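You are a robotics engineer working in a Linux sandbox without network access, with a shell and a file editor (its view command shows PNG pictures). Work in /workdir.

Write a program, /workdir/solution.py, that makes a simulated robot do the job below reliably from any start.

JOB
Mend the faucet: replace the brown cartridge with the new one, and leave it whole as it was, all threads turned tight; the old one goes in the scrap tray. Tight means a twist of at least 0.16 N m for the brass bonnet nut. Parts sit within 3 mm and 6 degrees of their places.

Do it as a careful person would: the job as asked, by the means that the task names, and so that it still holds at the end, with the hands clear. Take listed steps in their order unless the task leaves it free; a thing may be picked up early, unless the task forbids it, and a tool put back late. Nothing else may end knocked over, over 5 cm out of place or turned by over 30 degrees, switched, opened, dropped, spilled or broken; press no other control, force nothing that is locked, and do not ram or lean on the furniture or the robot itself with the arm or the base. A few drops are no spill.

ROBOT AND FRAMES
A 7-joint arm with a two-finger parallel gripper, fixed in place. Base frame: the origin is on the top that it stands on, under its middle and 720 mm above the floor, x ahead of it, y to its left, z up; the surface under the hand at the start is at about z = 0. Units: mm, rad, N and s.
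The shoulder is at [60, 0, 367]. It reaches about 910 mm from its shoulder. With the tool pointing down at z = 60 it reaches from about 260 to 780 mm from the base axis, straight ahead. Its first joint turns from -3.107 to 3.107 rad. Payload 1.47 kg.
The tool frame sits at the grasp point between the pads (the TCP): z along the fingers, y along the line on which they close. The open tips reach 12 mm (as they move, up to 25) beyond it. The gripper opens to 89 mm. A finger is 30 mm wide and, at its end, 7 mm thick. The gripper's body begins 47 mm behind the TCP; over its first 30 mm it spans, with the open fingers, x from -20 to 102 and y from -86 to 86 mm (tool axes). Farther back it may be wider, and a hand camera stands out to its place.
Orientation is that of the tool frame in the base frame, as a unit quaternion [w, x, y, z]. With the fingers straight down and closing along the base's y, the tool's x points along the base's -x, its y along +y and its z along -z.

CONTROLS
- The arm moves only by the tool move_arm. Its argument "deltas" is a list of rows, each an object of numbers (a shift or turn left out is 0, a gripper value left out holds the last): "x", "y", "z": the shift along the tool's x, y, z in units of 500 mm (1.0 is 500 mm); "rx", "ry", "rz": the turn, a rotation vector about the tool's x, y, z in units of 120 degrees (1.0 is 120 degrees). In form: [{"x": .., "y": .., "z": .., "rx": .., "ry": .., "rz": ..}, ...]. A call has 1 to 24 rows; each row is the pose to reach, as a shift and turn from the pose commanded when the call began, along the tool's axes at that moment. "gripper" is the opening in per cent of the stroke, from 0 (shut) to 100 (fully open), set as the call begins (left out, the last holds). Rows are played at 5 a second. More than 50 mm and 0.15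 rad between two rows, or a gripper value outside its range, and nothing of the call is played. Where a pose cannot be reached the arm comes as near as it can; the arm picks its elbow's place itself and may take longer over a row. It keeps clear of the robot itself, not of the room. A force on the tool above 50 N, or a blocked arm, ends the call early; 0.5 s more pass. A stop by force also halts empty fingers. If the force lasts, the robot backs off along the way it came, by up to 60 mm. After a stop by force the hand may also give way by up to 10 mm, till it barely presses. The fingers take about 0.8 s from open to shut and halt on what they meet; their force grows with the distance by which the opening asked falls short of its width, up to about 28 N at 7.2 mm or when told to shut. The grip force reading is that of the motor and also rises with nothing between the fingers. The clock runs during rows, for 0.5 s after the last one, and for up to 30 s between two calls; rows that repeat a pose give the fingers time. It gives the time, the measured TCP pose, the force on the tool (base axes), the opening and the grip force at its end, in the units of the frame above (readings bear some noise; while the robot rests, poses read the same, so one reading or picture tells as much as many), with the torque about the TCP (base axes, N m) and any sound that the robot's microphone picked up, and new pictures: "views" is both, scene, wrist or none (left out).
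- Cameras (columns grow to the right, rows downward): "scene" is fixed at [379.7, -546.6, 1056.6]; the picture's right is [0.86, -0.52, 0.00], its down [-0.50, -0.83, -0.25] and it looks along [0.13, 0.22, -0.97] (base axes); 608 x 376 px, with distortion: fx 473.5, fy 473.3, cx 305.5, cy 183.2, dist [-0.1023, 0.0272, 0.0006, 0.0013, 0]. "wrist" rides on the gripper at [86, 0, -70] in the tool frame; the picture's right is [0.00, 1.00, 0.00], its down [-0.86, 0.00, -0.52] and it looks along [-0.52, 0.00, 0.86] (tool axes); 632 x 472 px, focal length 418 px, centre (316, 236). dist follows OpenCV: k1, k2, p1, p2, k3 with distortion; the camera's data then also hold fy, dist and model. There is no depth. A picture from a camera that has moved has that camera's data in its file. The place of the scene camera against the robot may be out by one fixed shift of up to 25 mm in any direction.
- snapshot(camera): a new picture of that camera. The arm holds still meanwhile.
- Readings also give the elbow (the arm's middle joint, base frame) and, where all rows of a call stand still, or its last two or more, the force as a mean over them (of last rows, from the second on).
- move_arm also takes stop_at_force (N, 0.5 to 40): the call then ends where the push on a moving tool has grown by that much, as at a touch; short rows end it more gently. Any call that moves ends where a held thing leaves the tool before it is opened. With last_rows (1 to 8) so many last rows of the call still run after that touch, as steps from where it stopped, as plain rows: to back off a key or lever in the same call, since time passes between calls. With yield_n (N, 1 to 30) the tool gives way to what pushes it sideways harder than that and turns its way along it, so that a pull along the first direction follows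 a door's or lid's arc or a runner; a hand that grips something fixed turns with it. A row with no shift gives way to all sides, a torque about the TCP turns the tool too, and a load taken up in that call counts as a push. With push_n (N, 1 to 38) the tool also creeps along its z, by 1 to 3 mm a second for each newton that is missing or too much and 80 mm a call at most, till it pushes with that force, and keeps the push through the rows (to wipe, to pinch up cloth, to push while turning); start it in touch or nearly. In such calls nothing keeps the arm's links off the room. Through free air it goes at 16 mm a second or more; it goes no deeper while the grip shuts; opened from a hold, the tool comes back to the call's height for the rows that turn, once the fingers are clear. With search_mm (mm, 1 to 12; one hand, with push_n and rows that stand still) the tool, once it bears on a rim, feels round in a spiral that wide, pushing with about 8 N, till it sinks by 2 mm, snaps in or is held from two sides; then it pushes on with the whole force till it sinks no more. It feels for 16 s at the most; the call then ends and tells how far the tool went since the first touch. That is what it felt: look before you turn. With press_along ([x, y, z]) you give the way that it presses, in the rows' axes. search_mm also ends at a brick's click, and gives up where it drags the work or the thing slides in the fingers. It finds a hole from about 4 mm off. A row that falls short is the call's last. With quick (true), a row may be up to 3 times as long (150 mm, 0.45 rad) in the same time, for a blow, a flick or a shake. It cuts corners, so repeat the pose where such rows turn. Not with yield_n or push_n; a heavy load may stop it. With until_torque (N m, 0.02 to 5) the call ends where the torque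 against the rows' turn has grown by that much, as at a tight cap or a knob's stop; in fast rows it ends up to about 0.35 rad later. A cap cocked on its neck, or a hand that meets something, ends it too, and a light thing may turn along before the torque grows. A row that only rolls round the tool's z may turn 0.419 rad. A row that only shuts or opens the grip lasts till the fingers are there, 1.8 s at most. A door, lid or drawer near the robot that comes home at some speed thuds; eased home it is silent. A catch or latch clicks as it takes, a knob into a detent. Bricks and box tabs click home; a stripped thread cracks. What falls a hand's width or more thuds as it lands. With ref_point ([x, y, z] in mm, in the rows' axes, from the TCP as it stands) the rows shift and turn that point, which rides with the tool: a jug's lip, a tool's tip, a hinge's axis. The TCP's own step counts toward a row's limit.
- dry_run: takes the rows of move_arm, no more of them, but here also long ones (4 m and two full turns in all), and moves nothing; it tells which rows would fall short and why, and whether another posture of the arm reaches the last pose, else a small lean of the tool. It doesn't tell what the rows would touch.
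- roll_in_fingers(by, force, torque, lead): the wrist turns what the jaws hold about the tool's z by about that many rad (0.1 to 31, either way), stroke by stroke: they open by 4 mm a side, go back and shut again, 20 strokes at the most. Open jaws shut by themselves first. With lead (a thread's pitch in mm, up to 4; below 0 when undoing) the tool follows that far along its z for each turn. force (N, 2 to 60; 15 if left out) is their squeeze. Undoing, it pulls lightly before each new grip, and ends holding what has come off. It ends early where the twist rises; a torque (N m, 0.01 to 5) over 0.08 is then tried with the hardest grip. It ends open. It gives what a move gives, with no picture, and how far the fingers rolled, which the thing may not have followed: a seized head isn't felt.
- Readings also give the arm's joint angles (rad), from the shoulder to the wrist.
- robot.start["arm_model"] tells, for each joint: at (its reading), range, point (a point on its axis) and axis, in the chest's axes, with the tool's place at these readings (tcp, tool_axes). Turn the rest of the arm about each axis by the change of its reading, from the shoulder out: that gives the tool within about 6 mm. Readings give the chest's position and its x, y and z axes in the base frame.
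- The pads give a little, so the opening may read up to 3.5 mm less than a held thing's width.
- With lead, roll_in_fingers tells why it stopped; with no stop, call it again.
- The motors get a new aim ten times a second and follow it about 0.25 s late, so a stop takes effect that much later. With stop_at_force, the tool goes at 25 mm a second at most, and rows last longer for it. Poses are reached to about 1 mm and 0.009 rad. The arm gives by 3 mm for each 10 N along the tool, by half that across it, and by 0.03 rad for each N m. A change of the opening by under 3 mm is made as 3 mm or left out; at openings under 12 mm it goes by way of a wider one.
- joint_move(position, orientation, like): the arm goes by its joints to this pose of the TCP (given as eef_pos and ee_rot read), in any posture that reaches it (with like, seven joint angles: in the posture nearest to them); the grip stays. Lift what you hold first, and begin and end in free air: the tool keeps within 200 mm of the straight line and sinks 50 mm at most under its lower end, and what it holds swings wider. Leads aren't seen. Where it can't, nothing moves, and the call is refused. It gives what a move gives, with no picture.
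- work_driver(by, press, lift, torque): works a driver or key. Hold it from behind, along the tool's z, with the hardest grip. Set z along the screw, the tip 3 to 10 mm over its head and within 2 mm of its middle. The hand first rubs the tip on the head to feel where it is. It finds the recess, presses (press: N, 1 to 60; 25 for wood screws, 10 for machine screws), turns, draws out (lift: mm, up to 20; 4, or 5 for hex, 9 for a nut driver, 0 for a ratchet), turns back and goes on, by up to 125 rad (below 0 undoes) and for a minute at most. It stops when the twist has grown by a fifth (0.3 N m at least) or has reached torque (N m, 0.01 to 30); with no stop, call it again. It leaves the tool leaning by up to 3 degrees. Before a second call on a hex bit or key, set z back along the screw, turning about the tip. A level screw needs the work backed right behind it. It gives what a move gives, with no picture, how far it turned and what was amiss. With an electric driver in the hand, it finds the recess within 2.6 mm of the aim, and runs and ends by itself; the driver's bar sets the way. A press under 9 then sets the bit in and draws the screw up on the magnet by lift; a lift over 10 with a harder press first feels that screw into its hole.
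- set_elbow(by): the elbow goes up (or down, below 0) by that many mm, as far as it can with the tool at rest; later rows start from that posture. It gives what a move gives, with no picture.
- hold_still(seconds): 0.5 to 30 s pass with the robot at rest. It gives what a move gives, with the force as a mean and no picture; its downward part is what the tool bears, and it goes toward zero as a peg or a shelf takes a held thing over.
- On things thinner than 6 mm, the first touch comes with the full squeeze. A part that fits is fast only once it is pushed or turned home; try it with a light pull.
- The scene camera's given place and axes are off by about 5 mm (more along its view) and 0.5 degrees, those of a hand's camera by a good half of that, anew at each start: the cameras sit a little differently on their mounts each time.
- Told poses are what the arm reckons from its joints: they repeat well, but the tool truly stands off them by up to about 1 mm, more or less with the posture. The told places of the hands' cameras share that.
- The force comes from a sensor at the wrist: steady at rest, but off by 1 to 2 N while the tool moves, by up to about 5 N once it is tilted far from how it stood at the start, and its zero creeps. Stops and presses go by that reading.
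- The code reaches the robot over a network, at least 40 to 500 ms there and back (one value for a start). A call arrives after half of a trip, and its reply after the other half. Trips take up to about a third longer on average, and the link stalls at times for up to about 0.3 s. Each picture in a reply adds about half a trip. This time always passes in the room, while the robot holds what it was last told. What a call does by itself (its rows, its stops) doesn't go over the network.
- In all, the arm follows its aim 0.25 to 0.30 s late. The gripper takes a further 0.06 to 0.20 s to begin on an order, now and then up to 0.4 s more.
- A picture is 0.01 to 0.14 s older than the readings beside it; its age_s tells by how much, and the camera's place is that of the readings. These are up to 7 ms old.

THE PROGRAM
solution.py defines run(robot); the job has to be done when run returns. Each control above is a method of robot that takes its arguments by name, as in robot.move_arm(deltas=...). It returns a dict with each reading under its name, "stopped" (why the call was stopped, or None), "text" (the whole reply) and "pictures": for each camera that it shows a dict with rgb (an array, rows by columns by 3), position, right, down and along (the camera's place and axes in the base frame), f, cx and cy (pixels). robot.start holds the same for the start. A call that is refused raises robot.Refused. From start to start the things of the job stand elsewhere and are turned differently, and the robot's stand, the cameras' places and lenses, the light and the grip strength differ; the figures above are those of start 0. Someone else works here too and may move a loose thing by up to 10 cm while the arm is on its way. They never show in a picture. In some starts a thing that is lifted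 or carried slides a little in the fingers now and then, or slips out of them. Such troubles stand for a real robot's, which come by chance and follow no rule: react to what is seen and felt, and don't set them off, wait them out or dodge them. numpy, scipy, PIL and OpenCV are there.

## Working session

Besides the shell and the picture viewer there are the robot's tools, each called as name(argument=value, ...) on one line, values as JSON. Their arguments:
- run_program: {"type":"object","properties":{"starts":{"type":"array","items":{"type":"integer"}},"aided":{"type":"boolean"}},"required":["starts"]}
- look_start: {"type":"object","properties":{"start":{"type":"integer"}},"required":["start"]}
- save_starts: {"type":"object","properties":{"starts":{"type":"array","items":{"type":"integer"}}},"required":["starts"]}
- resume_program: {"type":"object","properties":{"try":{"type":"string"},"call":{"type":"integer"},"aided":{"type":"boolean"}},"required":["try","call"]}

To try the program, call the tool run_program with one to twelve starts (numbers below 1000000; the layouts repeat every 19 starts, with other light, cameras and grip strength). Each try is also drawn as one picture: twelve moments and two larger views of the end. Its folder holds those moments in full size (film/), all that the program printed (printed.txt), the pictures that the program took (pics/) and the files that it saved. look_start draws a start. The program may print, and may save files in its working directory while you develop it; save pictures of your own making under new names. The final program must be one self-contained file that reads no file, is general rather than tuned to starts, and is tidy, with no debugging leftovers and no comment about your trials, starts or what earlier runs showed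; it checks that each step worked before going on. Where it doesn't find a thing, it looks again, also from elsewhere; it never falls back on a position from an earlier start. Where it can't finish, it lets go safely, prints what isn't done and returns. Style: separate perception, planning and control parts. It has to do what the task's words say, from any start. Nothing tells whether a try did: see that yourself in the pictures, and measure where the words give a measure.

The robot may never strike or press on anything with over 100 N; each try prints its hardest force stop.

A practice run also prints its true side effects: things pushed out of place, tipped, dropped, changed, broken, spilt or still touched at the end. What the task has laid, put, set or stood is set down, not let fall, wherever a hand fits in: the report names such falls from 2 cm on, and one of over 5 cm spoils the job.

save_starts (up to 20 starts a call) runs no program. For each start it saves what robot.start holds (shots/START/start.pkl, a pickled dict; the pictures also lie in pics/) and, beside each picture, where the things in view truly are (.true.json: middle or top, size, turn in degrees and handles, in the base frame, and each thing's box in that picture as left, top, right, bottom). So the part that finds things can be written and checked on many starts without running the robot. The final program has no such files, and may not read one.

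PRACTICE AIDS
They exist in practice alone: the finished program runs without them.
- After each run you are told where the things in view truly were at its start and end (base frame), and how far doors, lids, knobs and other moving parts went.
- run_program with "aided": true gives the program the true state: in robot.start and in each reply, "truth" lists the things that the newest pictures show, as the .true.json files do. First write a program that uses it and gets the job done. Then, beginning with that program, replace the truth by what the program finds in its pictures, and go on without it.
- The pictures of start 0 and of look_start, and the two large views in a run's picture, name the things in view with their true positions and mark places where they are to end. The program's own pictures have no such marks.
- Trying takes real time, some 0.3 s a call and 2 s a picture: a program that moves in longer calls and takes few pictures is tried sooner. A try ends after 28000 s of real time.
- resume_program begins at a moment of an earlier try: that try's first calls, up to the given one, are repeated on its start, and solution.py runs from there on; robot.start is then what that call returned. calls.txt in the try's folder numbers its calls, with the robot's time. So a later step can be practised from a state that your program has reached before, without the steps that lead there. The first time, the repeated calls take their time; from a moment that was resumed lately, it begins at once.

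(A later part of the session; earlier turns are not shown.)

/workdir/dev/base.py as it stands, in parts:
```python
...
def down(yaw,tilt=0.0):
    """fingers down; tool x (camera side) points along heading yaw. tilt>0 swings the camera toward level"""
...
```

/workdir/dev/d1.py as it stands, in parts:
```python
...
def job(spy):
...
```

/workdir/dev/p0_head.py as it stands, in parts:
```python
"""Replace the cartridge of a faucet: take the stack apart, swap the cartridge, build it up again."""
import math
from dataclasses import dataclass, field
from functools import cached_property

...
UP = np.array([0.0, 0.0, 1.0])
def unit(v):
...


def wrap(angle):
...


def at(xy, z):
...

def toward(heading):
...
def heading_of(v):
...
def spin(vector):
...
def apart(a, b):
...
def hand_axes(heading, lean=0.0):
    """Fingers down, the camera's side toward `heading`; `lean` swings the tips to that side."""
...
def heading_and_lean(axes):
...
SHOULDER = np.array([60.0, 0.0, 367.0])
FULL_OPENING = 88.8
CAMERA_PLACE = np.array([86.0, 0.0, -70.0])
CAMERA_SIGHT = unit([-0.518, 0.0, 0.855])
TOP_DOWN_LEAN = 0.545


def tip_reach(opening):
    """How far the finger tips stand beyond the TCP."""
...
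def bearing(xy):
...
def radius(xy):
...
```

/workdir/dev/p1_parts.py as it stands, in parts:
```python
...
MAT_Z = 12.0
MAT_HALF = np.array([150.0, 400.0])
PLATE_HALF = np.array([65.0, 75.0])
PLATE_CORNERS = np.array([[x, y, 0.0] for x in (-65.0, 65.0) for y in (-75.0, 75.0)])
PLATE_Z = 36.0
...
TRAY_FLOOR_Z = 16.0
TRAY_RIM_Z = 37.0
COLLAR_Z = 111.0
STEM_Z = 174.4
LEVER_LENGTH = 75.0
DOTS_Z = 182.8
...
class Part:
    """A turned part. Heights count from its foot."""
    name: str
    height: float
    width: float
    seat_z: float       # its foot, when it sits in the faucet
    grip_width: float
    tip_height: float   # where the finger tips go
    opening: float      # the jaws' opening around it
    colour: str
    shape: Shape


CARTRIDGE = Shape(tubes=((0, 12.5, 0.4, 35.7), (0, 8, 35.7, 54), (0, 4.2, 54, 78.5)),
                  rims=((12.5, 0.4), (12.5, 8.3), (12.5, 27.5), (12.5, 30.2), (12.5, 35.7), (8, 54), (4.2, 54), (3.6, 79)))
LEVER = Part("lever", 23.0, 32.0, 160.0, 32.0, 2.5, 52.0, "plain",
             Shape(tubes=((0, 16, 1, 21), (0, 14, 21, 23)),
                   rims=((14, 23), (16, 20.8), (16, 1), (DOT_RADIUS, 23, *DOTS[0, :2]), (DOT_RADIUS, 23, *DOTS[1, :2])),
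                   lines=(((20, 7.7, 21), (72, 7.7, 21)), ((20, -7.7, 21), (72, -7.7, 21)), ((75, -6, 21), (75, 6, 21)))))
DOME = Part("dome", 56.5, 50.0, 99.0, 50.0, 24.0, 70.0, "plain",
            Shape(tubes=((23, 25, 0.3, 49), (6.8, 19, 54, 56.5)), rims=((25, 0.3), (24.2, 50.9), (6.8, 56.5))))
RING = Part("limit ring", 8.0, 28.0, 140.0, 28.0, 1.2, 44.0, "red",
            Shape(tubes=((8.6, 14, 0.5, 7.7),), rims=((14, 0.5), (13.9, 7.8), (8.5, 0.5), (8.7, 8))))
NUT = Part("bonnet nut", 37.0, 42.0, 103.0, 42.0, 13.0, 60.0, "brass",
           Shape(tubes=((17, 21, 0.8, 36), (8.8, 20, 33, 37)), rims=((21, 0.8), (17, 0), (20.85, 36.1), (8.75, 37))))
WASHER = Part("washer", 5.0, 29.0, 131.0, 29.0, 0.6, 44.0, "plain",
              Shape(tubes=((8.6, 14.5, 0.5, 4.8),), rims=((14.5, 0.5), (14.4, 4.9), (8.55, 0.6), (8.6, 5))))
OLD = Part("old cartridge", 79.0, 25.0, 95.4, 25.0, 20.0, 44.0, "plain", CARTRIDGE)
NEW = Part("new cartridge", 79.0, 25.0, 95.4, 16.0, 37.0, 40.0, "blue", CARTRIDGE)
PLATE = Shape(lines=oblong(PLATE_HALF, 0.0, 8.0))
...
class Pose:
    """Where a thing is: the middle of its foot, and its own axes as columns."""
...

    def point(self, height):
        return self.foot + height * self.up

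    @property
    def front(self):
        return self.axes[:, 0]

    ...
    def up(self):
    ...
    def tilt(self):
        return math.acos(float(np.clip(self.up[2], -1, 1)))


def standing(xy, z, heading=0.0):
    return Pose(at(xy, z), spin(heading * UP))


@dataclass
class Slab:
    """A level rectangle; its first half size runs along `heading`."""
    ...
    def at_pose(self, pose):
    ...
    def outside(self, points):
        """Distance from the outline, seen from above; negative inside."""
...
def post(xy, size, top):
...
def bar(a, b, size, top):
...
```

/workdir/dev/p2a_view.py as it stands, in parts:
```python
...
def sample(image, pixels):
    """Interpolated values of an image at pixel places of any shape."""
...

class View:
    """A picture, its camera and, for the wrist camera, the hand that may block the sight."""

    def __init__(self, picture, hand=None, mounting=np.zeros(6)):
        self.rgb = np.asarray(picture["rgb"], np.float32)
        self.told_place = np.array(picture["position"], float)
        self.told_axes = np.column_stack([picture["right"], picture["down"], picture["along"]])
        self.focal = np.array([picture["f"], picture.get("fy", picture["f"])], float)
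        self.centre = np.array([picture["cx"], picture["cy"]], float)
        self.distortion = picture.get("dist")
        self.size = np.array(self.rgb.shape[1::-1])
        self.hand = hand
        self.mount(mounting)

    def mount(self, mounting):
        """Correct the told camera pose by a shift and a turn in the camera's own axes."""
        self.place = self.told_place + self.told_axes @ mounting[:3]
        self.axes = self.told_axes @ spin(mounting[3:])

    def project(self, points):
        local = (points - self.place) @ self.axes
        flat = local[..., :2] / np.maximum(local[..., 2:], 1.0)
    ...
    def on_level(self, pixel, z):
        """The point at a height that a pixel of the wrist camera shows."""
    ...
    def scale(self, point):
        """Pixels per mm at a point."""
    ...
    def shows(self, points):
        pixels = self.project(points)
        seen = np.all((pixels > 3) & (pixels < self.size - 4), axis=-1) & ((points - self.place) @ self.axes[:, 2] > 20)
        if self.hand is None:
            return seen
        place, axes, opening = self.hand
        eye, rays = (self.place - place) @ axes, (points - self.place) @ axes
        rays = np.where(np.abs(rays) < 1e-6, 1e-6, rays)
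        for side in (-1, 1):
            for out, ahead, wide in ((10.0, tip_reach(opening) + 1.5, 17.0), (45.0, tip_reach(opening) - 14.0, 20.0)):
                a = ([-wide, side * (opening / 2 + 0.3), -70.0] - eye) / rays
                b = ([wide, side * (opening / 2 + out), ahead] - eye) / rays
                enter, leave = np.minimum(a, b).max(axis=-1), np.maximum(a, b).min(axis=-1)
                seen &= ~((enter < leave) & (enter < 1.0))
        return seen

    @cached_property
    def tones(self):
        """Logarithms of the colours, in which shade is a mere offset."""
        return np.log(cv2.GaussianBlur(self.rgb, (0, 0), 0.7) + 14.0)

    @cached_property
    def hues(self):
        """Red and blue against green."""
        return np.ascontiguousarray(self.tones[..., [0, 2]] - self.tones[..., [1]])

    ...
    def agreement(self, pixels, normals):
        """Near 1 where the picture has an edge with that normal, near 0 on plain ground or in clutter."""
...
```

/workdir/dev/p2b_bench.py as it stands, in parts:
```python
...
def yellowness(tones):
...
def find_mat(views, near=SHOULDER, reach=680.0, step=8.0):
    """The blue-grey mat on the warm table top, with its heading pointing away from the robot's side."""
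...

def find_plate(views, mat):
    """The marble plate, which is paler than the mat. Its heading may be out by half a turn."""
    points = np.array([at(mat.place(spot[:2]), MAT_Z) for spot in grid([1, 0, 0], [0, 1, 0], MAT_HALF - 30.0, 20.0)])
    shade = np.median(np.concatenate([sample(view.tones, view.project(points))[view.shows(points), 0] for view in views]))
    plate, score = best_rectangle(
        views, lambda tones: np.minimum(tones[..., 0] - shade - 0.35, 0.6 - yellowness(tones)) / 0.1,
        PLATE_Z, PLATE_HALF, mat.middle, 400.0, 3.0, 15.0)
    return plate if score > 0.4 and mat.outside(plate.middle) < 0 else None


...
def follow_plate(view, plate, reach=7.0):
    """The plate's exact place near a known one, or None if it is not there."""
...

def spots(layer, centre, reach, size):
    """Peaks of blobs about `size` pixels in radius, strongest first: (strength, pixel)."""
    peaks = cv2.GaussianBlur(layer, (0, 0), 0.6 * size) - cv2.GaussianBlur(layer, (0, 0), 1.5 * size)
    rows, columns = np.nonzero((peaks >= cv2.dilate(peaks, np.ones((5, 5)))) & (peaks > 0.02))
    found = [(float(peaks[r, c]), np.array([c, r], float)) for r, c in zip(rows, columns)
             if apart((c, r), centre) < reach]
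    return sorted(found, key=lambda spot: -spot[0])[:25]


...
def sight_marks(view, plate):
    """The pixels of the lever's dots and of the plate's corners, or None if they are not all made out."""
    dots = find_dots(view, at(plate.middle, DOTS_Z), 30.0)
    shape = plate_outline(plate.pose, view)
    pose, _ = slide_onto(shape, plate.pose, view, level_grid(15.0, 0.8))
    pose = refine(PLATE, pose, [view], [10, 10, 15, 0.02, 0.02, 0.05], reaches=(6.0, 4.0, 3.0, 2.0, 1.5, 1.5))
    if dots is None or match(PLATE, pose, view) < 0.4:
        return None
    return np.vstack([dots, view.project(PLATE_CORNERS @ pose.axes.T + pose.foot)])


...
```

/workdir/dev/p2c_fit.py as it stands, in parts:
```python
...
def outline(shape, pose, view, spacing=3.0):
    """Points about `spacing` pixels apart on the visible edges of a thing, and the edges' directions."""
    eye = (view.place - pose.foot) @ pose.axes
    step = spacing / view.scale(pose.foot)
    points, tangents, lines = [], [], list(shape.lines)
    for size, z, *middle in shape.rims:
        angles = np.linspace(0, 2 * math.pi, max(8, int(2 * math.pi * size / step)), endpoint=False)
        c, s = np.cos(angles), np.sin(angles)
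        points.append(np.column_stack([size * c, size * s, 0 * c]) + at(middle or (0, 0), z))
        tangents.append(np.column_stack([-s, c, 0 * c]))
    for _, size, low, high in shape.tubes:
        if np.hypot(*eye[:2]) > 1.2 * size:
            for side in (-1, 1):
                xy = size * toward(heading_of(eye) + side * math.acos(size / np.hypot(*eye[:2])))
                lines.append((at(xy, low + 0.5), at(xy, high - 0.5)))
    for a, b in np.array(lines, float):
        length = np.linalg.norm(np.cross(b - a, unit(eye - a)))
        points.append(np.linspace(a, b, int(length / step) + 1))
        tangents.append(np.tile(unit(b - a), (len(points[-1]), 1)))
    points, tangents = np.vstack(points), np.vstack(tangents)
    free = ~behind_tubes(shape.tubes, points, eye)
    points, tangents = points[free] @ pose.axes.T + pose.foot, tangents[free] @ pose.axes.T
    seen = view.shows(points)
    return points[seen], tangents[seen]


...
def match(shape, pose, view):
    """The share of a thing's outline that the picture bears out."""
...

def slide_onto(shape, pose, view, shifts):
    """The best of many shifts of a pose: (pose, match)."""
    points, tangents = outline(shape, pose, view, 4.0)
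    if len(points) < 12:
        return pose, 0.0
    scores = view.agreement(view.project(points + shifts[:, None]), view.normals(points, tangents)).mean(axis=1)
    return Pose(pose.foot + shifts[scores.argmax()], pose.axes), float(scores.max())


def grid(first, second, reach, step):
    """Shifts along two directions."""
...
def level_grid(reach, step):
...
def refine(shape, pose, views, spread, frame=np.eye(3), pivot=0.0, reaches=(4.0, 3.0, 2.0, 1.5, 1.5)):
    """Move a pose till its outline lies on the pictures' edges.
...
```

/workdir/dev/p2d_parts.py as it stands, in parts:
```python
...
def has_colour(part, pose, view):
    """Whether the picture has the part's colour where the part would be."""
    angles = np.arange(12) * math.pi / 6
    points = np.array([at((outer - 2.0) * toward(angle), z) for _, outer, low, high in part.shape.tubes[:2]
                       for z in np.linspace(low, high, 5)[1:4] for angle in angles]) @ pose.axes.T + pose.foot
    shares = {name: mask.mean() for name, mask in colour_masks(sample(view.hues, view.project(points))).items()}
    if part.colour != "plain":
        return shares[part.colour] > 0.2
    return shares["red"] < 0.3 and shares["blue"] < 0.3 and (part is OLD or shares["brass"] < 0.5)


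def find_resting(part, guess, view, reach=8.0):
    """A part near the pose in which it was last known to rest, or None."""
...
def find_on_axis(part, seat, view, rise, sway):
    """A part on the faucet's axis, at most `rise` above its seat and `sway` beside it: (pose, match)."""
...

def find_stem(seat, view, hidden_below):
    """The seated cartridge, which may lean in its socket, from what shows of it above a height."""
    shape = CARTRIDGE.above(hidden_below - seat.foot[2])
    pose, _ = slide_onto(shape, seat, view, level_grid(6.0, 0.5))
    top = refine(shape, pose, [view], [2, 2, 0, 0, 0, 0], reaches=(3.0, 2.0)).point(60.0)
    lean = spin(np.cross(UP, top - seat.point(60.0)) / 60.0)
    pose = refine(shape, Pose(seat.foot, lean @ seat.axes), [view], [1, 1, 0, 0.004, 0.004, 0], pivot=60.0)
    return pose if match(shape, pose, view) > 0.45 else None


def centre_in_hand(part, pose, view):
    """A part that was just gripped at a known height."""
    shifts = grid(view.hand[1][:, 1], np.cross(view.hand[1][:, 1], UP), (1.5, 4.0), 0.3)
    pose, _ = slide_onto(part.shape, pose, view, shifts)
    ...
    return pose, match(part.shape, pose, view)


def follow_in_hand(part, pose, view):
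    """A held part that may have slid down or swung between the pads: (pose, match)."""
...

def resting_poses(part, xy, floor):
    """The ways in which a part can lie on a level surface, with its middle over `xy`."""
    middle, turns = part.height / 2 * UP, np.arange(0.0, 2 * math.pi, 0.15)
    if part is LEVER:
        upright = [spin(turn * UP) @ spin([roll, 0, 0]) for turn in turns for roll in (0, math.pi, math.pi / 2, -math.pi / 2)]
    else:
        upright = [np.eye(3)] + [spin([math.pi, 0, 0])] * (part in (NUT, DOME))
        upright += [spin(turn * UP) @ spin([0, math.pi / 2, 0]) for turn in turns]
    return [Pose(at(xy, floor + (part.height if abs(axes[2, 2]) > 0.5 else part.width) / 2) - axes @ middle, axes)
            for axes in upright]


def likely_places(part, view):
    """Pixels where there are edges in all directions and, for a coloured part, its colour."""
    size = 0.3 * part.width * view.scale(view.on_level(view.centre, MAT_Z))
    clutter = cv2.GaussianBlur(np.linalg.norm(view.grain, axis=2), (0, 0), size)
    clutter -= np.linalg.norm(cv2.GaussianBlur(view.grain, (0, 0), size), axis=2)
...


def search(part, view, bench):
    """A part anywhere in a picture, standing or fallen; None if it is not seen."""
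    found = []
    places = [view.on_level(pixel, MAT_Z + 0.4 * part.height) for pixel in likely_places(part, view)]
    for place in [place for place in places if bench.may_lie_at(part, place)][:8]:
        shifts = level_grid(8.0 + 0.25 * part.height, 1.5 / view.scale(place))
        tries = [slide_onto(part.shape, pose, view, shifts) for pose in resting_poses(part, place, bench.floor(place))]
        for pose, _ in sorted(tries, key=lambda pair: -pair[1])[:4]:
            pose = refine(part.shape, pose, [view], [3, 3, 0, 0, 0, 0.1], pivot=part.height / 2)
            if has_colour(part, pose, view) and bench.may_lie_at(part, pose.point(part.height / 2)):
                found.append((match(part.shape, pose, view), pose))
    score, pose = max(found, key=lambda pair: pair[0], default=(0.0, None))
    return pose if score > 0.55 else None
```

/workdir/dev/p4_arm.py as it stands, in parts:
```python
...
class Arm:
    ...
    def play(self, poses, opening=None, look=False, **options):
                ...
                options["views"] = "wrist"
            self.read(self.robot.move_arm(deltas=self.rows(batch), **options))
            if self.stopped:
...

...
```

View /tmp/a.png

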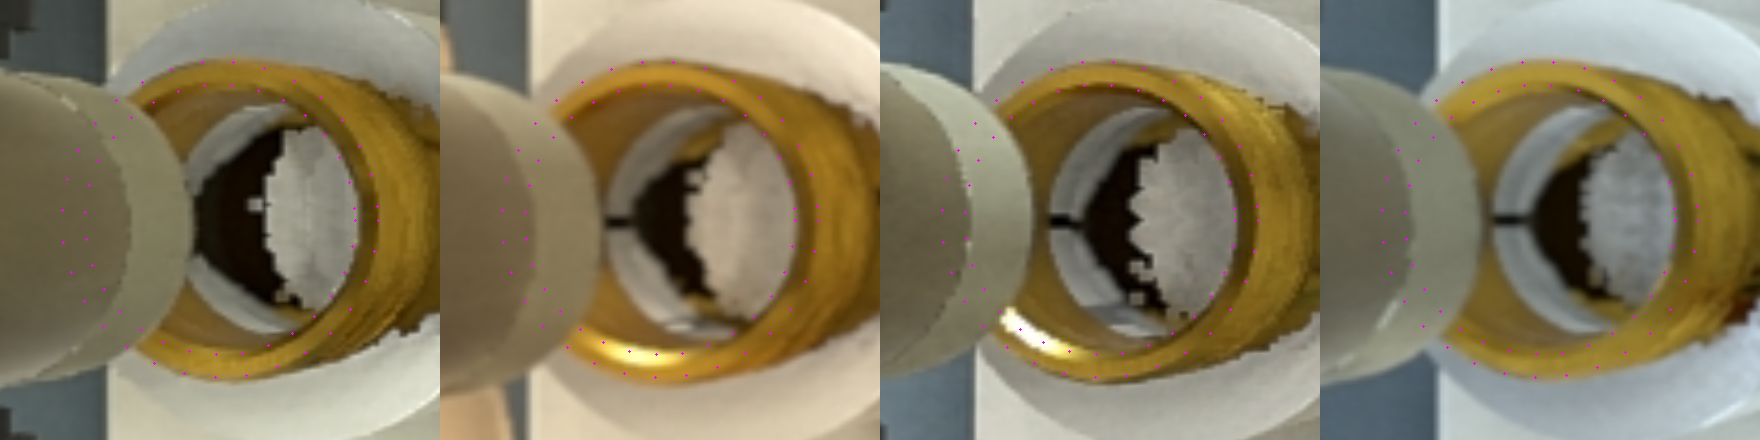

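```bash
cd /workdir/runs; for r in 013_start1 013_start5 013_start18; do echo == $r; sed -n '/^washer room/,$p' $r/printed.txt | cut -c1-170; grep -E "fitted dome" $r/log.txt | sed -e 's/ q\[[^]]*\]//' -e 's/; the commanded.*//' -e 's/move_arm//' | cut -c1-170 | grep -E "push_n|stop_at";  grep -E "unscrew" $r/log.txt | sed -e 's/ q\[[^]]*\]//'; done
```

```text
== 013_start1
washer room 20 lean 0.0
grip washer 28.9 26.7 [-0.06 -0.21 -0.72] (array([-0.3, -0.5, 22.7]), 0, True)
  brought (array([-0.2, -0.1, 23.1]), 0, True) 
  pre [ 0.5  0.3 47.4]
  touch [ 0.8 -0.3 40.8]
  search [-1.4 -2.9  0.9] stopped in row 10: it sank and bears again, or is held from two sides; the commanded pose is now the measured one
  fitted ([211.0, -274.0, 134.0], 11.0, 3, [130.0, 137.0], True)
bonnet nut room 20 lean 0.0
grip bonnet nut 41.6 27.6 [-0.32 -0.15 -0.6 ] (array([ 0.2, -0.5, 17.2]), 0, True)
  brought (array([-0.1, -0.2, 18. ]), 0, True) 
  pre [-0.4  0.2 74.9]
  touch [ 0.2  0.1 13.2]
  search [ 0.3 -0.8  3.8] None
  roll 18.151 [ 211.8 -271.   139.3] None 
  roll 0.349 [ 212.  -271.   139.5] the twist at the wrist rose to the torque asked for 
  fitted ([212.0, -271.0, 122.0], -128.0, 0, [103.0, 140.0], True)
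limit ring room 20 lean 0.0
grip limit ring 28.1 26.5 [-0.08  0.1  -0.63] (array([ 1.6, -0.3, 21.8]), 0, True)
  brought (array([ 1.6,  0.6, 21.9]), 0, True) 
  pre [-0.2  0.2 37.9]
  touch [ 0.1 -0.2  0.3]
  fitted ([212.0, -272.0, 144.0], 12.0, 0, [140.0, 148.0], True)
dome room 20 lean 0.0
grip dome 50.0 26.8 [-0.51  0.75  0.49] (array([ 0.1, -0.2, 19.1]), 0, True)
  brought (array([-0.4,  0.4, 18.5]), 0, True) 
  pre [ 0.4  0.7 78.9]
  touch [ 0.2 -0.3  1.4]
  fitted ([212.0, -271.0, 129.0], 12.0, 0, [100.0, 157.0], True)
  top [ 212.5 -271.3  181.7]
  press 8 181.2 
  press 14 180.0 snap
  fitted ([212.0, -271.0, 127.0], 12.0, 0, [99.0, 156.0], True)
lever room 20 lean 0.0
grip lever 32.1 26.7 [-0.32 -0.12 -0.53] (array([29.4,  0. , 15.2]), 0, True)
  brought (array([30.1, -0.4, 17.6]), 4, True) 
  pre [-0.6  0.7 18.5]
  touch [-0.4  0.2 12.9]
  search [-1.3 -1.5  1.7] stopped in row 10: it sank and bears again, or is held from two sides; the commanded pose is now the measured one
  fitted ([217.0, -302.0, 169.0], 12.0, 5, [153.0, 185.0], True)
134 fitted dome  {'stop_at_force': 3.0} t493.6 p[212.5, -271.3, 181.7] F[-0.6, 0.0, 0.2] M[0.04, -0.06, 0.01] w17.6 g0.3 ["stopped in row 12: the force on the tool change
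135 fitted dome  {'push_n': 8} t496.0 p[212.6, -272.2, 181.2] F[-1.2, 3.0, 8.8] M[0.07, 0.01, 0.0] w17.6 g0.1 []
137 fitted dome  {'push_n': 14} t499.4 p[212.7, -272.2, 180.0] F[-2.1, 5.3, 14.8] M[0.16, 0.15, 0.0] w17.6 g0.1 ['heard: snap']
40 unscrew roll_in_fingers {'by': -30, 'force': 30, 'lead': -1.5} t167.5 p[212.4, -271.7, 144.9] F[0.0, -0.3, -1.0] M[0.05, 0.0, 0.0] w63.2 g0.1 ['fingers rolled: -15.551', 'strokes: 7']
41 unscrew roll_in_fingers {'by': -30, 'force': 30, 'lead': -1.5} t185.7 p[212.5, -271.3, 151.0] F[0.1, -0.2, -1.4] M[0.05, 0.04, 0.0] w42.1 g26.5 ['fingers rolled: -3.316', 'strokes: 2', 'stopped: it has come off its thread and is still held']
== 013_start5
washer room 20 lean 0.0
grip washer 28.9 27.9 [-0.04 -0.28  0.  ] (array([ 0. , -0.1, 22. ]), 1, True)
  brought (array([ 0.8, -0.2, 22.2]), 1, True) 
  pre [ 0.4  0.9 46.3]
  touch [ 0.1 -0.1 -0.3]
  fitted ([44.0, -470.0, 134.0], -63.0, 1, [131.0, 136.0], True)
bonnet nut room 20 lean 0.0
grip bonnet nut 42.1 28.4 [-0.03 -0.14  0.03] (array([-0.3, -0.6, 17.4]), 0, True)
  brought (array([-0.4,  0.4, 17.4]), 0, True) 
  pre [ 0.6 -0.3 74.8]
  touch [-0.1 -0.7  4.6]
  roll 17.279 [  44.1 -470.6  140.2] None 
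  roll 2.95 [  44.1 -470.2  139.9] the twist at the wrist rose to the torque asked for 
  fitted ([44.0, -470.0, 122.0], 25.0, 0, [103.0, 140.0], True)
limit ring room 20 lean 0.0
grip limit ring 28.1 27.7 [ 0.14 -0.54 -0.01] (array([ 0.4, -0.1, 21.8]), 0, True)
  brought (array([ 0.8, -0. , 21.6]), 0, True) 
  pre [ 0.1  0.6 37.9]
  touch [0.4 0.2 0.6]
  fitted ([44.0, -470.0, 144.0], -71.0, 0, [140.0, 148.0], True)
dome room 20 lean 0.0
grip dome 50.0 28.1 [ 0.36 -0.95  0.4 ] (array([ 1.2, -0.2, 18.8]), 0, True)
  brought (array([ 1.8,  0.1, 17.8]), 0, True) 
  pre [-0.5  0.3 79.1]
  touch [ 0.3 -0.3  1.2]
  fitted ([44.0, -470.0, 129.0], -71.0, 0, [100.0, 157.0], True)
  top [  43.5 -470.1  181.5]
  press 8 181.3 
  press 14 180.8 
  press 20 180.4 snap
  fitted ([44.0, -470.0, 127.0], -71.0, 0, [99.0, 156.0], True)
lever room 20 lean 0.0
grip lever 32.1 27.8 [-0.05 -0.69 -0.11] (array([30.5,  1.2, 16.2]), 0, True)
  brought (array([29.8,  0.6, 16.7]), 0, True) 
  pre [-0.3  0.  18. ]
  touch [ 0.2 -1.   0.1]
  fitted ([15.0, -480.0, 170.0], -72.0, 3, [156.0, 184.0], True)
138 fitted dome  {'stop_at_force': 3.0} t483.1 p[43.5, -470.1, 181.5] F[0.2, -1.2, 1.4] M[0.12, 0.06, 0.0] w18.4 g0.6 ["stopped in row 12: the force on the tool changed b
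139 fitted dome  {'push_n': 8} t485.5 p[43.6, -470.9, 181.3] F[-0.2, 0.6, 7.0] M[0.11, 0.04, 0.01] w18.4 g0.5 []
141 fitted dome  {'push_n': 14} t488.8 p[43.4, -471.6, 180.8] F[0.1, 3.4, 15.6] M[0.41, 0.06, 0.01] w18.9 g2.1 []
143 fitted dome  {'push_n': 20} t492.8 p[43.8, -472.9, 180.4] F[0.0, 3.1, 20.7] M[0.46, 0.01, 0.0] w18.9 g1.8 ['heard: snap']
40 unscrew roll_in_fingers {'by': -30, 'force': 30, 'lead': -1.5} t155.3 p[44.1, -470.4, 143.8] F[0.2, -0.5, -0.3] M[0.06, 0.04, 0.0] w63.2 g0.0 ['fingers rolled: -14.155', 'strokes: 6']
41 unscrew roll_in_fingers {'by': -30, 'force': 30, 'lead': -1.5} t187.1 p[44.2, -470.8, 149.4] F[0.5, -0.6, -1.2] M[0.09, 0.07, 0.0] w42.1 g27.9 ['fingers rolled: -6.109', 'strokes: 3', 'stopped: it has come off its thread and is still held']
== 013_start18
washer room 20 lean 0.0
grip washer 28.8 28.1 [-0.1   0.2   0.44] (array([-0.6, -0.1, 22.9]), 0, True)
  brought (array([-0.4,  0.1, 23.8]), 0, True) 
  pre [-0.1 -0.4 47.1]
  touch [ 0.  -0.2 18.8]
  search [-2.   2.1  2.6] stopped in row 10: it sank and bears again, or is held from two sides; the commanded pose is now the measured one
  fitted ([309.0, 206.0, 134.0], 154.0, 3, [130.0, 137.0], True)
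bonnet nut room 20 lean 0.0
grip bonnet nut 42.0 27.6 [-0.29 -0.2   0.31] (array([-0. , -0.2, 17.6]), 0, True)
  brought (array([-0.1,  0.2, 18.1]), 0, True) 
  pre [ 0.  -0.4 75.1]
  touch [ 0.5 -0.8 14. ]
  search [-0.3 -0.2  6.5] stopped in row 10: it sank and bears again, or is held from two sides; the commanded pose is now the measured one
  roll 19.024 [311.  204.  141.3] None 
  roll 1.937 [311.3 203.1 140.7] the twist at the wrist rose to the torque asked for 
  fitted ([311.0, 204.0, 122.0], -159.0, 0, [103.0, 140.0], True)
limit ring room 20 lean 0.0
grip limit ring 27.2 28.1 [-0.18  0.2   0.03] (array([-0.1, -0.2, 22.2]), 0, True)
  brought (array([-0.2,  0. , 21.7]), 0, True) 
  pre [ 0.8 -0.1 38.5]
  touch [ 0.7 -0.1  0.4]
  fitted ([311.0, 204.0, 144.0], 148.0, 0, [140.0, 148.0], True)
dome room 20 lean 0.0
grip dome 50.0 28.0 [-0.04  0.12  0.27] (array([-0.9, -0.5, 18.4]), 0, True)
  brought (array([-0.8, -0. , 18.2]), 0, True) 
  pre [ 0.4 -0.1 79.9]
  touch [0.5 0.3 1.2]
  fitted ([311.0, 204.0, 129.0], 136.0, 0, [100.0, 157.0], True)
  top [311.5 204.3 181.5]
  press 8 181.1 
  press 14 180.7 
  press 20 180.2 snap
  fitted ([311.0, 204.0, 127.0], 135.0, 0, [99.0, 156.0], True)
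lever room 20 lean 0.0
grip lever 32.1 28.4 [-0.33  0.05  0.25] (array([29.1, -0.9, 14.8]), 0, True)
  brought (array([28.6, -0.7, 15.5]), 1, True) 
  pre [ 0.1  0.4 18.3]
  touch [0.6 0.8 0.6]
  fitted ([332.0, 225.0, 170.0], 136.0, 4, [155.0, 184.0], True)
140 fitted dome  {'stop_at_force': 3.0} t484.9 p[311.5, 204.3, 181.5] F[-0.2, -0.1, 0.9] M[0.0, 0.01, 0.0] w17.6 g0.1 ["stopped in row 12: the force on the tool changed b
141 fitted dome  {'push_n': 8} t487.1 p[312.2, 204.6, 181.1] F[-2.1, -0.7, 7.7] M[-0.03, 0.07, 0.0] w17.6 g0.4 []
143 fitted dome  {'push_n': 14} t490.1 p[312.6, 204.8, 180.7] F[-4.7, -2.4, 15.0] M[-0.08, 0.17, 0.0] w17.6 g0.3 []
145 fitted dome  {'push_n': 20} t493.1 p[312.2, 204.4, 180.2] F[-6.5, -4.1, 20.5] M[-0.08, 0.28, 0.02] w18.1 g1.0 ['heard: snap']
39 unscrew roll_in_fingers {'by': -30, 'force': 30, 'lead': -1.5} t153.6 p[311.0, 203.7, 143.6] F[-0.2, -0.2, 0.2] M[0.03, -0.02, 0.0] w63.1 g0.0 ['fingers rolled: -15.202', 'strokes: 7']
40 unscrew roll_in_fingers {'by': -30, 'force': 30, 'lead': -1.5} t200.2 p[311.6, 203.5, 150.3] F[0.2, 0.2, -0.7] M[-0.03, 0.04, 0.0] w42.0 g27.8 ['fingers rolled: -9.425', 'strokes: 4', 'stopped: it has come off its thread and is still held']
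```

```bash
cd /workdir/dev; mkdir -p old1; cp p*.py d1.py old1/; python3 - <<'E'
s=open('p0_head.py').read()
s=s.replace('''import math
from dataclasses import dataclass, field
''','''import copy
import itertools
import math
from dataclasses import dataclass
''')
s=s.replace('''TOP_DOWN_LEAN = 0.545
''','''TOP_DOWN_LEAN = 0.545       # the hand's lean at which its camera looks straight down
SIDE_GIVE = 0.2             # mm by which hand and arm give sideways for each N
''')
open('p0_head.py','w').write(s)

s=open('p1_parts.py').read()
s=s.replace('''COLLAR_Z = 111.0
''','''SOCKET_Z = 103.0
COLLAR_Z = 111.0
NECK_Z = 149.4
''')
s=s.replace('''    colour: str
    shape: Shape

''','''    colour: str
    shape: Shape

    @property
    def boxes(self):
        """The corners of boxes that enclose it."""
        r = self.width / 2
        spans = [((-r, r), (-r, r), (0, self.height))]
        if self is LEVER:
            spans.append(((r, LEVER_LENGTH), (-9, 9), (12, self.height)))
        return np.array([list(itertools.product(*span)) for span in spans], float)

''')
s=s.replace('''    def point(self, height):
        return self.foot + height * self.up
''','''    def point(self, height):
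        return self.foot + height * self.up

    def place(self, local):
        return local @ self.axes.T + self.foot
''')
s=s.replace('''        return math.acos(float(np.clip(self.up[2], -1, 1)))
''','''        return math.acos(float(np.clip(self.up[2], -1, 1)))

    @property
    def quarters(self):
        """0 if it stands, 1 if it lies on its side, 2 if it is upside down."""
        return round(self.tilt / (math.pi / 2))
''')
open('p1_parts.py','w').write(s)

s=open('p2a_view.py').read()
s=s.replace('''        self.hand = hand
        self.mount(mounting)
''','''        self.hand = hand
        self.blinds = [] if hand is None else finger_boxes(hand[2])
        self.mount(mounting)

    def past(self, boxes):
        """The same view less what a held thing hides, given as corners of boxes in the tool frame."""
        view = copy.copy(self)
        view.blinds = self.blinds + [(box.min(axis=0) - 1.0, box.max(axis=0) + 1.0) for box in boxes]
        return view
''')
a=s.index('        if self.hand is None:\n            return seen'); b=s.index('    @cached_property\n    def tones')
s=s[:a]+'''        if self.blinds:
            place, axes, _ = self.hand
            eye, rays = (self.place - place) @ axes, (points - self.place) @ axes
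            rays = np.where(np.abs(rays) < 1e-6, 1e-6, rays)
            for low, high in self.blinds:
                a, b = (low - eye) / rays, (high - eye) / rays
                enter, leave = np.minimum(a, b).max(axis=-1), np.maximum(a, b).min(axis=-1)
                seen &= ~((enter < leave) & (enter < 1.0))
        return seen

'''+s[b:]
s=s.replace('''class View:
''','''def finger_boxes(opening):
    """Opposite corners of boxes around the fingers, in the tool frame."""
    tip = tip_reach(opening)
    return [(np.array([-wide, side * (opening / 2 + 0.3), -70.0]), np.array([wide, side * (opening / 2 + out), ahead]))
            for side in (-1, 1) for out, ahead, wide in ((10.0, tip + 1.5, 17.0), (45.0, tip - 14.0, 20.0))]


class View:
''')
open('p2a_view.py','w').write(s)

s=open('p2b_bench.py').read()
s=s.replace('''def find_plate(views, mat):
''','''def is_tray_floor(view, xy):
    """Whether the picture is yellow all round a place."""
    ring = np.array([at(xy[:2] + 22.0 * toward(angle), TRAY_FLOOR_Z) for angle in np.arange(24) * math.pi / 12])
    ring = ring[view.shows(ring)]
    return len(ring) >= 6 and np.mean(yellowness(sample(view.tones, view.project(ring))) > 0.55) > 0.9


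def find_plate(views, mat):
''')
s=s.replace('''def spots(layer''','''def plate_from_marks(marks):
    """The plate from its corners, heading the way the lever points by its dots."""
    corners, across = marks[2:, :2], marks[0] - marks[1]
    ahead = (corners[2:] - corners[:2]).sum(axis=0)
    left = (corners[1::2] - corners[::2]).sum(axis=0)
    front = ahead + [left[1], -left[0]]
    return Slab(corners.mean(axis=0), heading_of(front if front @ [across[1], -across[0]] > 0 else -front), PLATE_HALF, PLATE_Z)


def spots(layer''')
s=s.replace("view.project(PLATE_CORNERS @ pose.axes.T + pose.foot)","view.project(pose.place(PLATE_CORNERS))")
open('p2b_bench.py','w').write(s)

s=open('p2c_fit.py').read()
s=s.replace("points[free] @ pose.axes.T + pose.foot, tangents","pose.place(points[free]), tangents")
s=s.replace('''def slide_onto(''','''def weakest_match(shape, pose, view):
    """The match of those edges whose direction is borne out least; straight edges alone leave it low."""
    points, tangents = outline(shape, pose, view, 2.0)
    normals = view.normals(points, tangents)
    scores = view.agreement(view.project(points), normals)
    sectors = (np.arctan2(normals[:, 1], normals[:, 0]) % math.pi * 3 / math.pi).astype(int)
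    return min(scores[sectors == i].mean() if np.any(sectors == i) else 0.0 for i in range(3))


def slide_onto(''')
open('p2c_fit.py','w').write(s)

s=open('p2d_parts.py').read()
s=s.replace('''    points = np.array([at((outer - 2.0) * toward(angle), z) for _, outer, low, high in part.shape.tubes[:2]
                       for z in np.linspace(low, high, 5)[1:4] for angle in angles]) @ pose.axes.T + pose.foot
''','''    points = pose.place(np.array([at((outer - 2.0) * toward(angle), z) for _, outer, low, high in part.shape.tubes[:2]
                                  for z in np.linspace(low, high, 5)[1:4] for angle in angles]))
''')
a=s.index('def find_stem'); b=s.index('def centre_in_hand')
s=s[:a]+'''def find_stem(seat, view, hidden_below):
    """The seated cartridge, which may lean in its socket, from what shows of it above a height; or None."""
    shape = CARTRIDGE.above(hidden_below - seat.foot[2])
    points, tangents = outline(shape, seat, view)
    leans = level_grid(0.09, 0.005)
    scores = view.agreement(view.project(points + leans[:, None] * (points[:, 2:] - SOCKET_Z)), view.normals(points, tangents))
    turn, pivot = spin(np.cross(UP, leans[scores.mean(axis=1).argmax()])), at(seat.foot, SOCKET_Z)
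    pose = Pose(pivot + turn @ (seat.foot - pivot), turn @ seat.axes)
    pose = refine(shape, pose, [view], [0.5, 0.5, 0, 0.003, 0.003, 0], pivot=60.0, reaches=(2.0, 1.5, 1.5))
    return pose if match(shape, pose, view) > 0.45 else None


'''+s[b:]
a=s.index('def resting_poses'); b=s.index('def likely_places')
s=s[:a]+'''def resting_poses(part, xy, floor):
    """The ways in which a part can rest on a level surface, with its middle over `xy`."""
    turns = [spin(turn * UP) for turn in np.arange(0.0, 2 * math.pi, 0.15)]
    if part is LEVER:
        ways = [turn @ spin([roll, 0, 0]) for turn in turns for roll in np.arange(4) * math.pi / 2]
    else:
        ways = [np.eye(3)]
        if part in (NUT, DOME):
            ways.append(spin([math.pi, 0, 0]))
        if part not in (RING, WASHER):
            ways += [turn @ spin([0, math.pi / 2, 0]) for turn in turns]
    return [Pose(at(xy, floor + (part.height if abs(axes[2, 2]) > 0.5 else part.width) / 2) - axes[:, 2] * part.height / 2, axes)
            for axes in ways]


'''+s[b:]
a=s.index('def search(')
s=s[:a]+'''def search(part, view, bench):
    """A part anywhere in a picture, standing or fallen; None if it is not seen."""
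    found = []
    places = [view.on_level(pixel, MAT_Z + 0.4 * part.height) for pixel in likely_places(part, view)]
    for place in [place for place in places if bench.may_show(part, place, view.place)][:8]:
        shifts = level_grid(8.0 + 0.25 * part.height, 1.5 / view.scale(place))
        tries = [slide_onto(part.shape, pose, view, shifts) for pose in resting_poses(part, place, bench.floor(place))]
        for pose, _ in sorted(tries, key=lambda pair: -pair[1])[:4]:
            pose = refine(part.shape, pose, [view], [3, 3, 0, 0, 0, 0.1], pivot=part.height / 2)
            if (view.shows(pose.place(part.boxes)).mean() > 0.8 and has_colour(part, pose, view)
                    and bench.may_show(part, pose.point(part.height / 2), view.place)
                    and weakest_match(part.shape, pose, view) > 0.3):
                found.append((match(part.shape, pose, view), pose))
    score, pose = max(found, key=lambda pair: pair[0], default=(0.0, None))
    return pose if score > 0.55 else None
'''
open('p2d_parts.py','w').write(s)
E
cat > p3_plan.py <<'E'


# ======================================================================================
# Planning: poses of the hand
# ======================================================================================

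CLEAR_Z = 105.0         # above every loose thing, wherever it may stand
HOVER_Z = 236.0         # the TCP's height for looking at the faucet
OVERVIEW = 430.0        # the camera's distance for a wide look
BACK_LEAN = -0.35       # from this lean, the hand can tip a fallen part up by a quarter turn
ROLL_LIMIT = 2.6


def hand_points(opening):
    """Points on the outside of the hand, in the tool frame."""
    tip, half = tip_reach(opening), opening / 2
    points = [[x, side * (half + out), z] for side in (-1, 1) for x in (-15, 0, 15)
              for out, z in ((0, tip), (7, tip), (0, tip - 18), (11, tip - 18), (22, tip - 35), (32, -35), (40, -50))]
    points += [[x, y, -50] for x in (-22, 0, 22) for y in (-40, -20, 0, 20, 40)]
    points += [[x, y, z] for x in (45, 65, 85, 105) for y in (-45, -22, 0, 22, 45) for z in (-47, -85)]
    points += [[118, y, z] for y in (-45, 0, 45) for z in (-75, -120)]
    points += [[50 * math.cos(a), 62 * math.sin(a), z] for z in (-85, -130, -180, -240, -300) for a in np.arange(12) * math.pi / 6]
    return np.array(points, float)


def reachable(place, axes):
    """Whether the wrist lies in the arm's comfortable range for this pose of the TCP."""
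    finger = axes[:, 2]
    knee = place - 247.0 * finger
    outward = at(toward(bearing(knee)), 0)
    wrist = knee - 76.0 * unit(outward - finger * (outward @ finger))
    return (np.linalg.norm(wrist - SHOULDER) < 642.0 and radius(knee) > 215.0
            and abs(wrap(heading_and_lean(axes)[0] - bearing(place))) < ROLL_LIMIT)


def headings(xy, step, span):
    """Headings of the hand at a place, the most natural first."""
    count = int(span / step + 1e-6)
    return [bearing(xy) + step * i for i in sorted(range(-count, count + 1), key=abs)]


def viewpoint(xy):
    """TCP and axes for a wide look at a place on the mat, or None if there is no such pose."""
    for lean in (TOP_DOWN_LEAN, 0.3, 0.75, 0.0, 0.95):
        for heading in headings(xy, 0.5, 1.5):
            axes = hand_axes(heading, lean)
            place = at(xy, MAT_Z) - axes @ (CAMERA_PLACE + OVERVIEW * CAMERA_SIGHT)
            if reachable(place, axes):
                return at(place, max(place[2], 320.0)), axes
    return None


@dataclass
class Grip:
    place: np.ndarray
    axes: np.ndarray
    width: float
    square: bool    # straight from above on a standing part, as fitting it needs


def grip_at(part, pose, heading, lean=0.0):
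    axes = hand_axes(heading, lean)
    if lean == 0.0 and pose.quarters == 0:
        return Grip(pose.point(part.tip_height) + tip_reach(part.grip_width) * UP, axes, part.grip_width, True)
    pad = pose.point(max(0.3 * part.height, min(23.0, 0.62 * part.height)))
    floor = pose.point(part.height / 2)[2] - (part.width if pose.quarters == 1 else part.height) / 2
    pad[2] = max(pad[2], floor + 1.5 + 10.0 * math.cos(lean) + 15.0 * abs(math.sin(lean)))
    return Grip(pad - (tip_reach(part.width) - 10.0) * axes[:, 2], axes, part.width, False)


def upright_lean(held):
    """The hand's lean at which a part, lying at `held` in the tool frame, is upright."""
    return math.atan2(held.up[0], -held.up[2])


def setting_down(part, held, xy, floor, heading, lean):
    """TCP and axes at which a held part just touches a level surface, with its middle over `xy`."""
    axes = hand_axes(heading, lean)
    pose = held.moved(axes, np.zeros(3))
    lowest = min(pose.foot[2], pose.point(part.height)[2]) - part.width / 2 * math.sin(pose.tilt)
    return at(xy[:2] - pose.point(part.height / 2)[:2], floor - lowest), axes


def sweep(start, end, step, turn_step, wrist_roll=0.0):
    """Poses along a straight line, with the wrist rolling the way round that its last joint allows."""
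    (p0, axes0), (p1, axes1) = start, end
    (h0, lean0), (h1, lean1) = heading_and_lean(axes0), heading_and_lean(axes1)
    turn = wrap(h1 - h0)
    if abs(turn) > 0.05:
        wound = wrap(h0 - bearing(p0) + wrist_roll) - wrist_roll
        turn = wrap(bearing(p1) - bearing(p0)) + wrap(h1 - bearing(p1)) - wound
    count = max(1, math.ceil(max(np.linalg.norm(p1 - p0) / step, math.hypot(turn, lean1 - lean0) / turn_step)))
    return [(p0 + (p1 - p0) * t, hand_axes(h0 + turn * t, lean0 + (lean1 - lean0) * t))
            for t in np.linspace(0, 1, count + 1)]


def next_peck(misses):
    """Where to try for a hole next, from the (aimed, reached) offsets at which the part stood on a rim."""
    cells = level_grid(4.0, 0.25)[:, :2]
    belief = (1 + ((cells / [1.3, 0.9]) ** 2).sum(axis=1)) ** -2.0
    for miss in misses:
        for offset, doubt in zip(miss, (0.3, 0.85)):
            belief *= 1 - doubt * np.exp(-(np.linalg.norm(cells - offset, axis=1) / 0.65) ** 4)
    chance = np.exp(-0.5 * (np.linalg.norm(cells[:, None] - cells, axis=2) / 0.5) ** 2) @ belief
    return cells[chance.argmax()]


# ======================================================================================
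# Planning: what stands where
# ======================================================================================

def footprint(part, pose):
    top = max(pose.foot[2], pose.point(part.height)[2]) + part.width / 2 * math.sin(pose.tilt)
    blocks = [bar(pose.foot, pose.point(part.height), part.width / 2, top)]
    if part is LEVER:
        blocks.append(bar(pose.foot, pose.foot + pose.front * (LEVER_LENGTH - 8), 11.0, top))
    return blocks


class Bench:
    """The known places of all things, and the poses of the hand that keep clear of them."""

    def __init__(self, mat, plate, tray):
        self.mat = mat                  # its heading points away from the instruction card
        self.plate = plate              # its heading points along the spout
        self.tray = tray
        self.stack = [OLD, WASHER, NUT, RING, DOME, LEVER]
        self.loose = {}                 # part: the pose in which it rests
        self.ruled_out = []             # places that were not what they seemed
        self.axis_on_plate = np.zeros(2)
        self.stem_on_plate = standing((0, 0), 0.0)
        self.facing = 0.0               # the hand's heading at the faucet, against the spout's

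    @property
    def axis(self):
        return self.plate.place(self.axis_on_plate)

    @property
    def work_heading(self):
        return self.plate.heading + self.facing

    def choose_facing(self):
        self.facing = 0.0 if abs(wrap(self.plate.heading - bearing(self.axis))) < 1.8 else math.pi

    def seat(self, part):
        return standing(self.axis, part.seat_z, self.plate.heading)

    def stem_at(self, z):
        stem = self.stem_on_plate.moved(self.plate.pose.axes, self.plate.pose.foot)
        return stem.point((z - stem.foot[2]) / stem.up[2])[:2]

    def floor(self, xy):
        """The height of the surface at a place."""
        for slab, z in ((self.plate, PLATE_Z), (self.tray, TRAY_FLOOR_Z), (self.mat, MAT_Z)):
            if slab.outside(xy) < 0:
                return z
        return 0.0

    def faucet(self):
        blocks = [post(self.axis, 28.0, COLLAR_Z), bar(self.axis, self.axis + 108.0 * toward(self.plate.heading), 13.0, 92.0)]
        return blocks + [block for part in self.stack for block in footprint(part, self.seat(part))]

    def strewn(self, but=None):
        return [block for part, pose in self.loose.items() if part is not but for block in footprint(part, pose)]

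    def obstacles(self, but=None):
        return [self.plate, self.tray] + self.faucet() + self.strewn(but)

    def may_show(self, part, point, eye):
        """Whether a place is on the table, free for a part, and not hidden by the faucet."""
        sight = point + np.arange(0.0, 200.0, 5.0)[:, None] * unit(eye - point)
        return (self.mat.outside(point) < 110.0 and self.surround_gap(at(point, 0.0)) > -10.0
                and all(block.gap(sight).min() > 0 for block in self.faucet())
                and all(block.outside(point) > 0 for block in self.strewn(part))
                and all(apart(point, place) > 12.0 for place in self.ruled_out))

    def surround_gap(self, points):
        """Distance to the leaning card behind the mat and to whatever stands beyond its far end."""
        local = self.mat.local(points)
        behind = -local[..., 0] - MAT_HALF[0] - 12.0
        card = np.maximum(points[..., 2] * 0.454 - behind * 0.891, points[..., 2] - 268.0)
        far = -np.sign(self.mat.local(SHOULDER)[1]) * local[..., 1] - MAT_HALF[1]
        rim = np.maximum(5.0 - far, points[..., 2] - 62.0)
        heap = np.maximum(35.0 - far, points[..., 2] - 120.0)
        return np.minimum(card, np.minimum(rim, heap))

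    def gap(self, points, blocks):
        return float(min(self.surround_gap(points).min(), *(block.gap(points).min() for block in blocks)))

    def clear_height(self, poses, points):
        """The lowest TCP height at which points of the tool frame are above everything, at all these poses."""
        swept = np.vstack([points @ axes.T + at(place, 0) for place, axes in poses])
        blocks, height = self.obstacles(), CLEAR_Z - swept[:, 2].min()
        while height < 420.0 and self.gap(swept + height * UP, blocks) < 12.0:
            height += 5.0
        return height

    def choose_grip(self, part, pose):
        """The grip on a loose part that leaves the hand most room, or None if it is out of reach."""
        blocks, hand, options = self.obstacles(part), hand_points(part.opening), []
        fallen = pose.quarters > 0 and part is not OLD
        for lean in (0.0, 0.3, 0.5, 0.65, 0.8) + (BACK_LEAN,) * fallen:
            if part is LEVER:
                choice = [heading_of(pose.front) + self.facing]
            elif pose.quarters == 1:
                choice = [heading_of(pose.up)] + [heading_of(-pose.up)] * (lean >= 0)
            else:
                choice = headings(pose.foot, 0.2, 2.2 if lean <= 0 else 0.8)
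            for heading in choice:
                grip = grip_at(part, pose, heading, lean)
                if reachable(grip.place, grip.axes):
                    room = min(self.gap(hand @ grip.axes.T + grip.place, blocks), 20.0)
                    merit = room + 3.0 * min(room - 3.0, 0) - 2.0 * abs(wrap(heading - bearing(grip.place))) - 25.0 * lean
                    options.append((merit, grip))
        return max(options, key=lambda option: option[0])[1] if options else None

    def choose_spot(self, part, held, near):
        """TCP and axes for setting a held part down on a free place of the mat, as upright as can be; or None."""
        lean = next(lean for lean in (wrap(upright_lean(held) + k * math.pi / 2) for k in (0, -1, 1, 2))
                    if -0.5 < lean < 1.35)
        blocks = self.obstacles(part) + [post(place, 25.0, 60.0) for place in self.ruled_out]
        spots = self.mat.place(grid([1, 0, 0], [0, 1, 0], (105, 345), 15.0)[:, :2])
        free = np.min([block.outside(spots) for block in blocks], axis=0) - part.width / 2
        cost = np.linalg.norm(spots - near[:2], axis=1) + 8.0 * np.maximum(55.0 - free, 0)
        points = np.vstack([hand_points(part.opening), *held.place(part.boxes)])
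        best = (math.inf, None)
        for i in np.argsort(cost):
            if cost[i] > best[0]:
                break
            if free[i] < 15.0 or not 275.0 < radius(spots[i]) < 660.0:
                continue
            for heading in headings(spots[i], 0.4, 1.6):
                place, axes = setting_down(part, held, spots[i], MAT_Z, heading, lean)
                pose = held.moved(axes, place)
                again = grip_at(part, pose, heading_of(pose.up) if pose.quarters == 1 else heading, BACK_LEAN * (pose.quarters > 0))
                if reachable(place, axes) and reachable(again.place, again.axes) and self.mat.outside(pose.place(part.boxes)).max() < -10.0:
                    cramped = max(28.0 - self.gap(points @ axes.T + place, blocks), 0)
                    total = cost[i] + 25.0 * cramped + 10.0 * abs(wrap(heading - bearing(place)))
                    best = min(best, (total, (place, axes)), key=lambda option: option[0])
        return best[1]

    def choose_tray_spot(self, held):
        """TCP and axes for setting the old cartridge down in the tray, or None if that is out of reach."""
        level = (upright_lean(held) + 0.6) % (math.pi / 2) - 0.6
        lying = abs(level - upright_lean(held)) > 1.0
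        blocks, hand, options = self.faucet() + self.strewn(OLD), hand_points(OLD.opening), []
        along = [self.tray.heading, self.tray.heading + math.pi]
        for more, inward in ((0.0, 0.0), (0.0, 15.0), (0.15, 15.0), (0.3, 10.0), (0.45, 0.0), (0.6, 0.0)):
            xy = self.tray.middle - inward * toward(bearing(self.tray.middle))
            for heading in along if lying else headings(xy, 0.4, 1.6):
                place, axes = setting_down(OLD, held, xy, TRAY_FLOOR_Z, heading, level + more)
                if reachable(place, axes):
                    room = min(self.gap(hand @ axes.T + place, blocks), 20.0)
                    options.append((room - 2.0 * abs(wrap(heading - bearing(place))) - 40.0 * more - 0.1 * inward, place, axes))
        return max(options, key=lambda option: option[0])[1:] if options else None
E
cat > p4_arm.py <<'E'


# ======================================================================================
# Control: the arm
# ======================================================================================

class Arm:
    """Moves in base-frame poses, and keeps track of the pose that was commanded."""

    def __init__(self, robot):
        self.robot = robot
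        self.read(robot.start)
        self.resync()
        camera = View(robot.start["pictures"]["wrist"])
        self.camera = Pose(camera.place, camera.axes).within(self.axes, self.place)
        self.mounting = np.zeros(6)

    def read(self, reply):
        self.place = np.array(reply["eef_pos"], float)
        w, x, y, z = reply["ee_rot"]
        self.axes = Rotation.from_quat([x, y, z, w]).as_matrix()
        self.opening = float(reply["width"])
        self.wrist_roll = float(reply["joint angles"][6])
        self.force = np.array(reply.get("mean force", reply["contact_force"]), float)
        self.stopped = reply.get("stopped") or ""
        self.heard = str(reply.get("heard") or "")

    def resync(self):
        """Take the measured pose for the commanded one, which is not known after some calls."""
        self.aim, self.aim_axes, self.readings = self.place.copy(), self.axes.copy(), 0

    def learn(self):
        """Blend a reading taken in free air into the estimate of the commanded pose."""
        self.readings += 1
        gain = max(1.0 / self.readings, 0.25)
        self.aim = self.aim + gain * (self.place - self.aim)
        self.aim_axes = spin(gain * Rotation.from_matrix(self.axes @ self.aim_axes.T).as_rotvec()) @ self.aim_axes

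    def look(self):
        picture = self.robot.snapshot(camera="wrist")["pictures"]["wrist"]
        told = View(picture)
        axes = told.axes @ self.camera.axes.T
        return View(picture, (told.place - axes @ self.camera.foot, axes, self.opening), self.mounting)

    def row(self, place, axes):
        shift = self.aim_axes.T @ (place - self.aim) / 500.0
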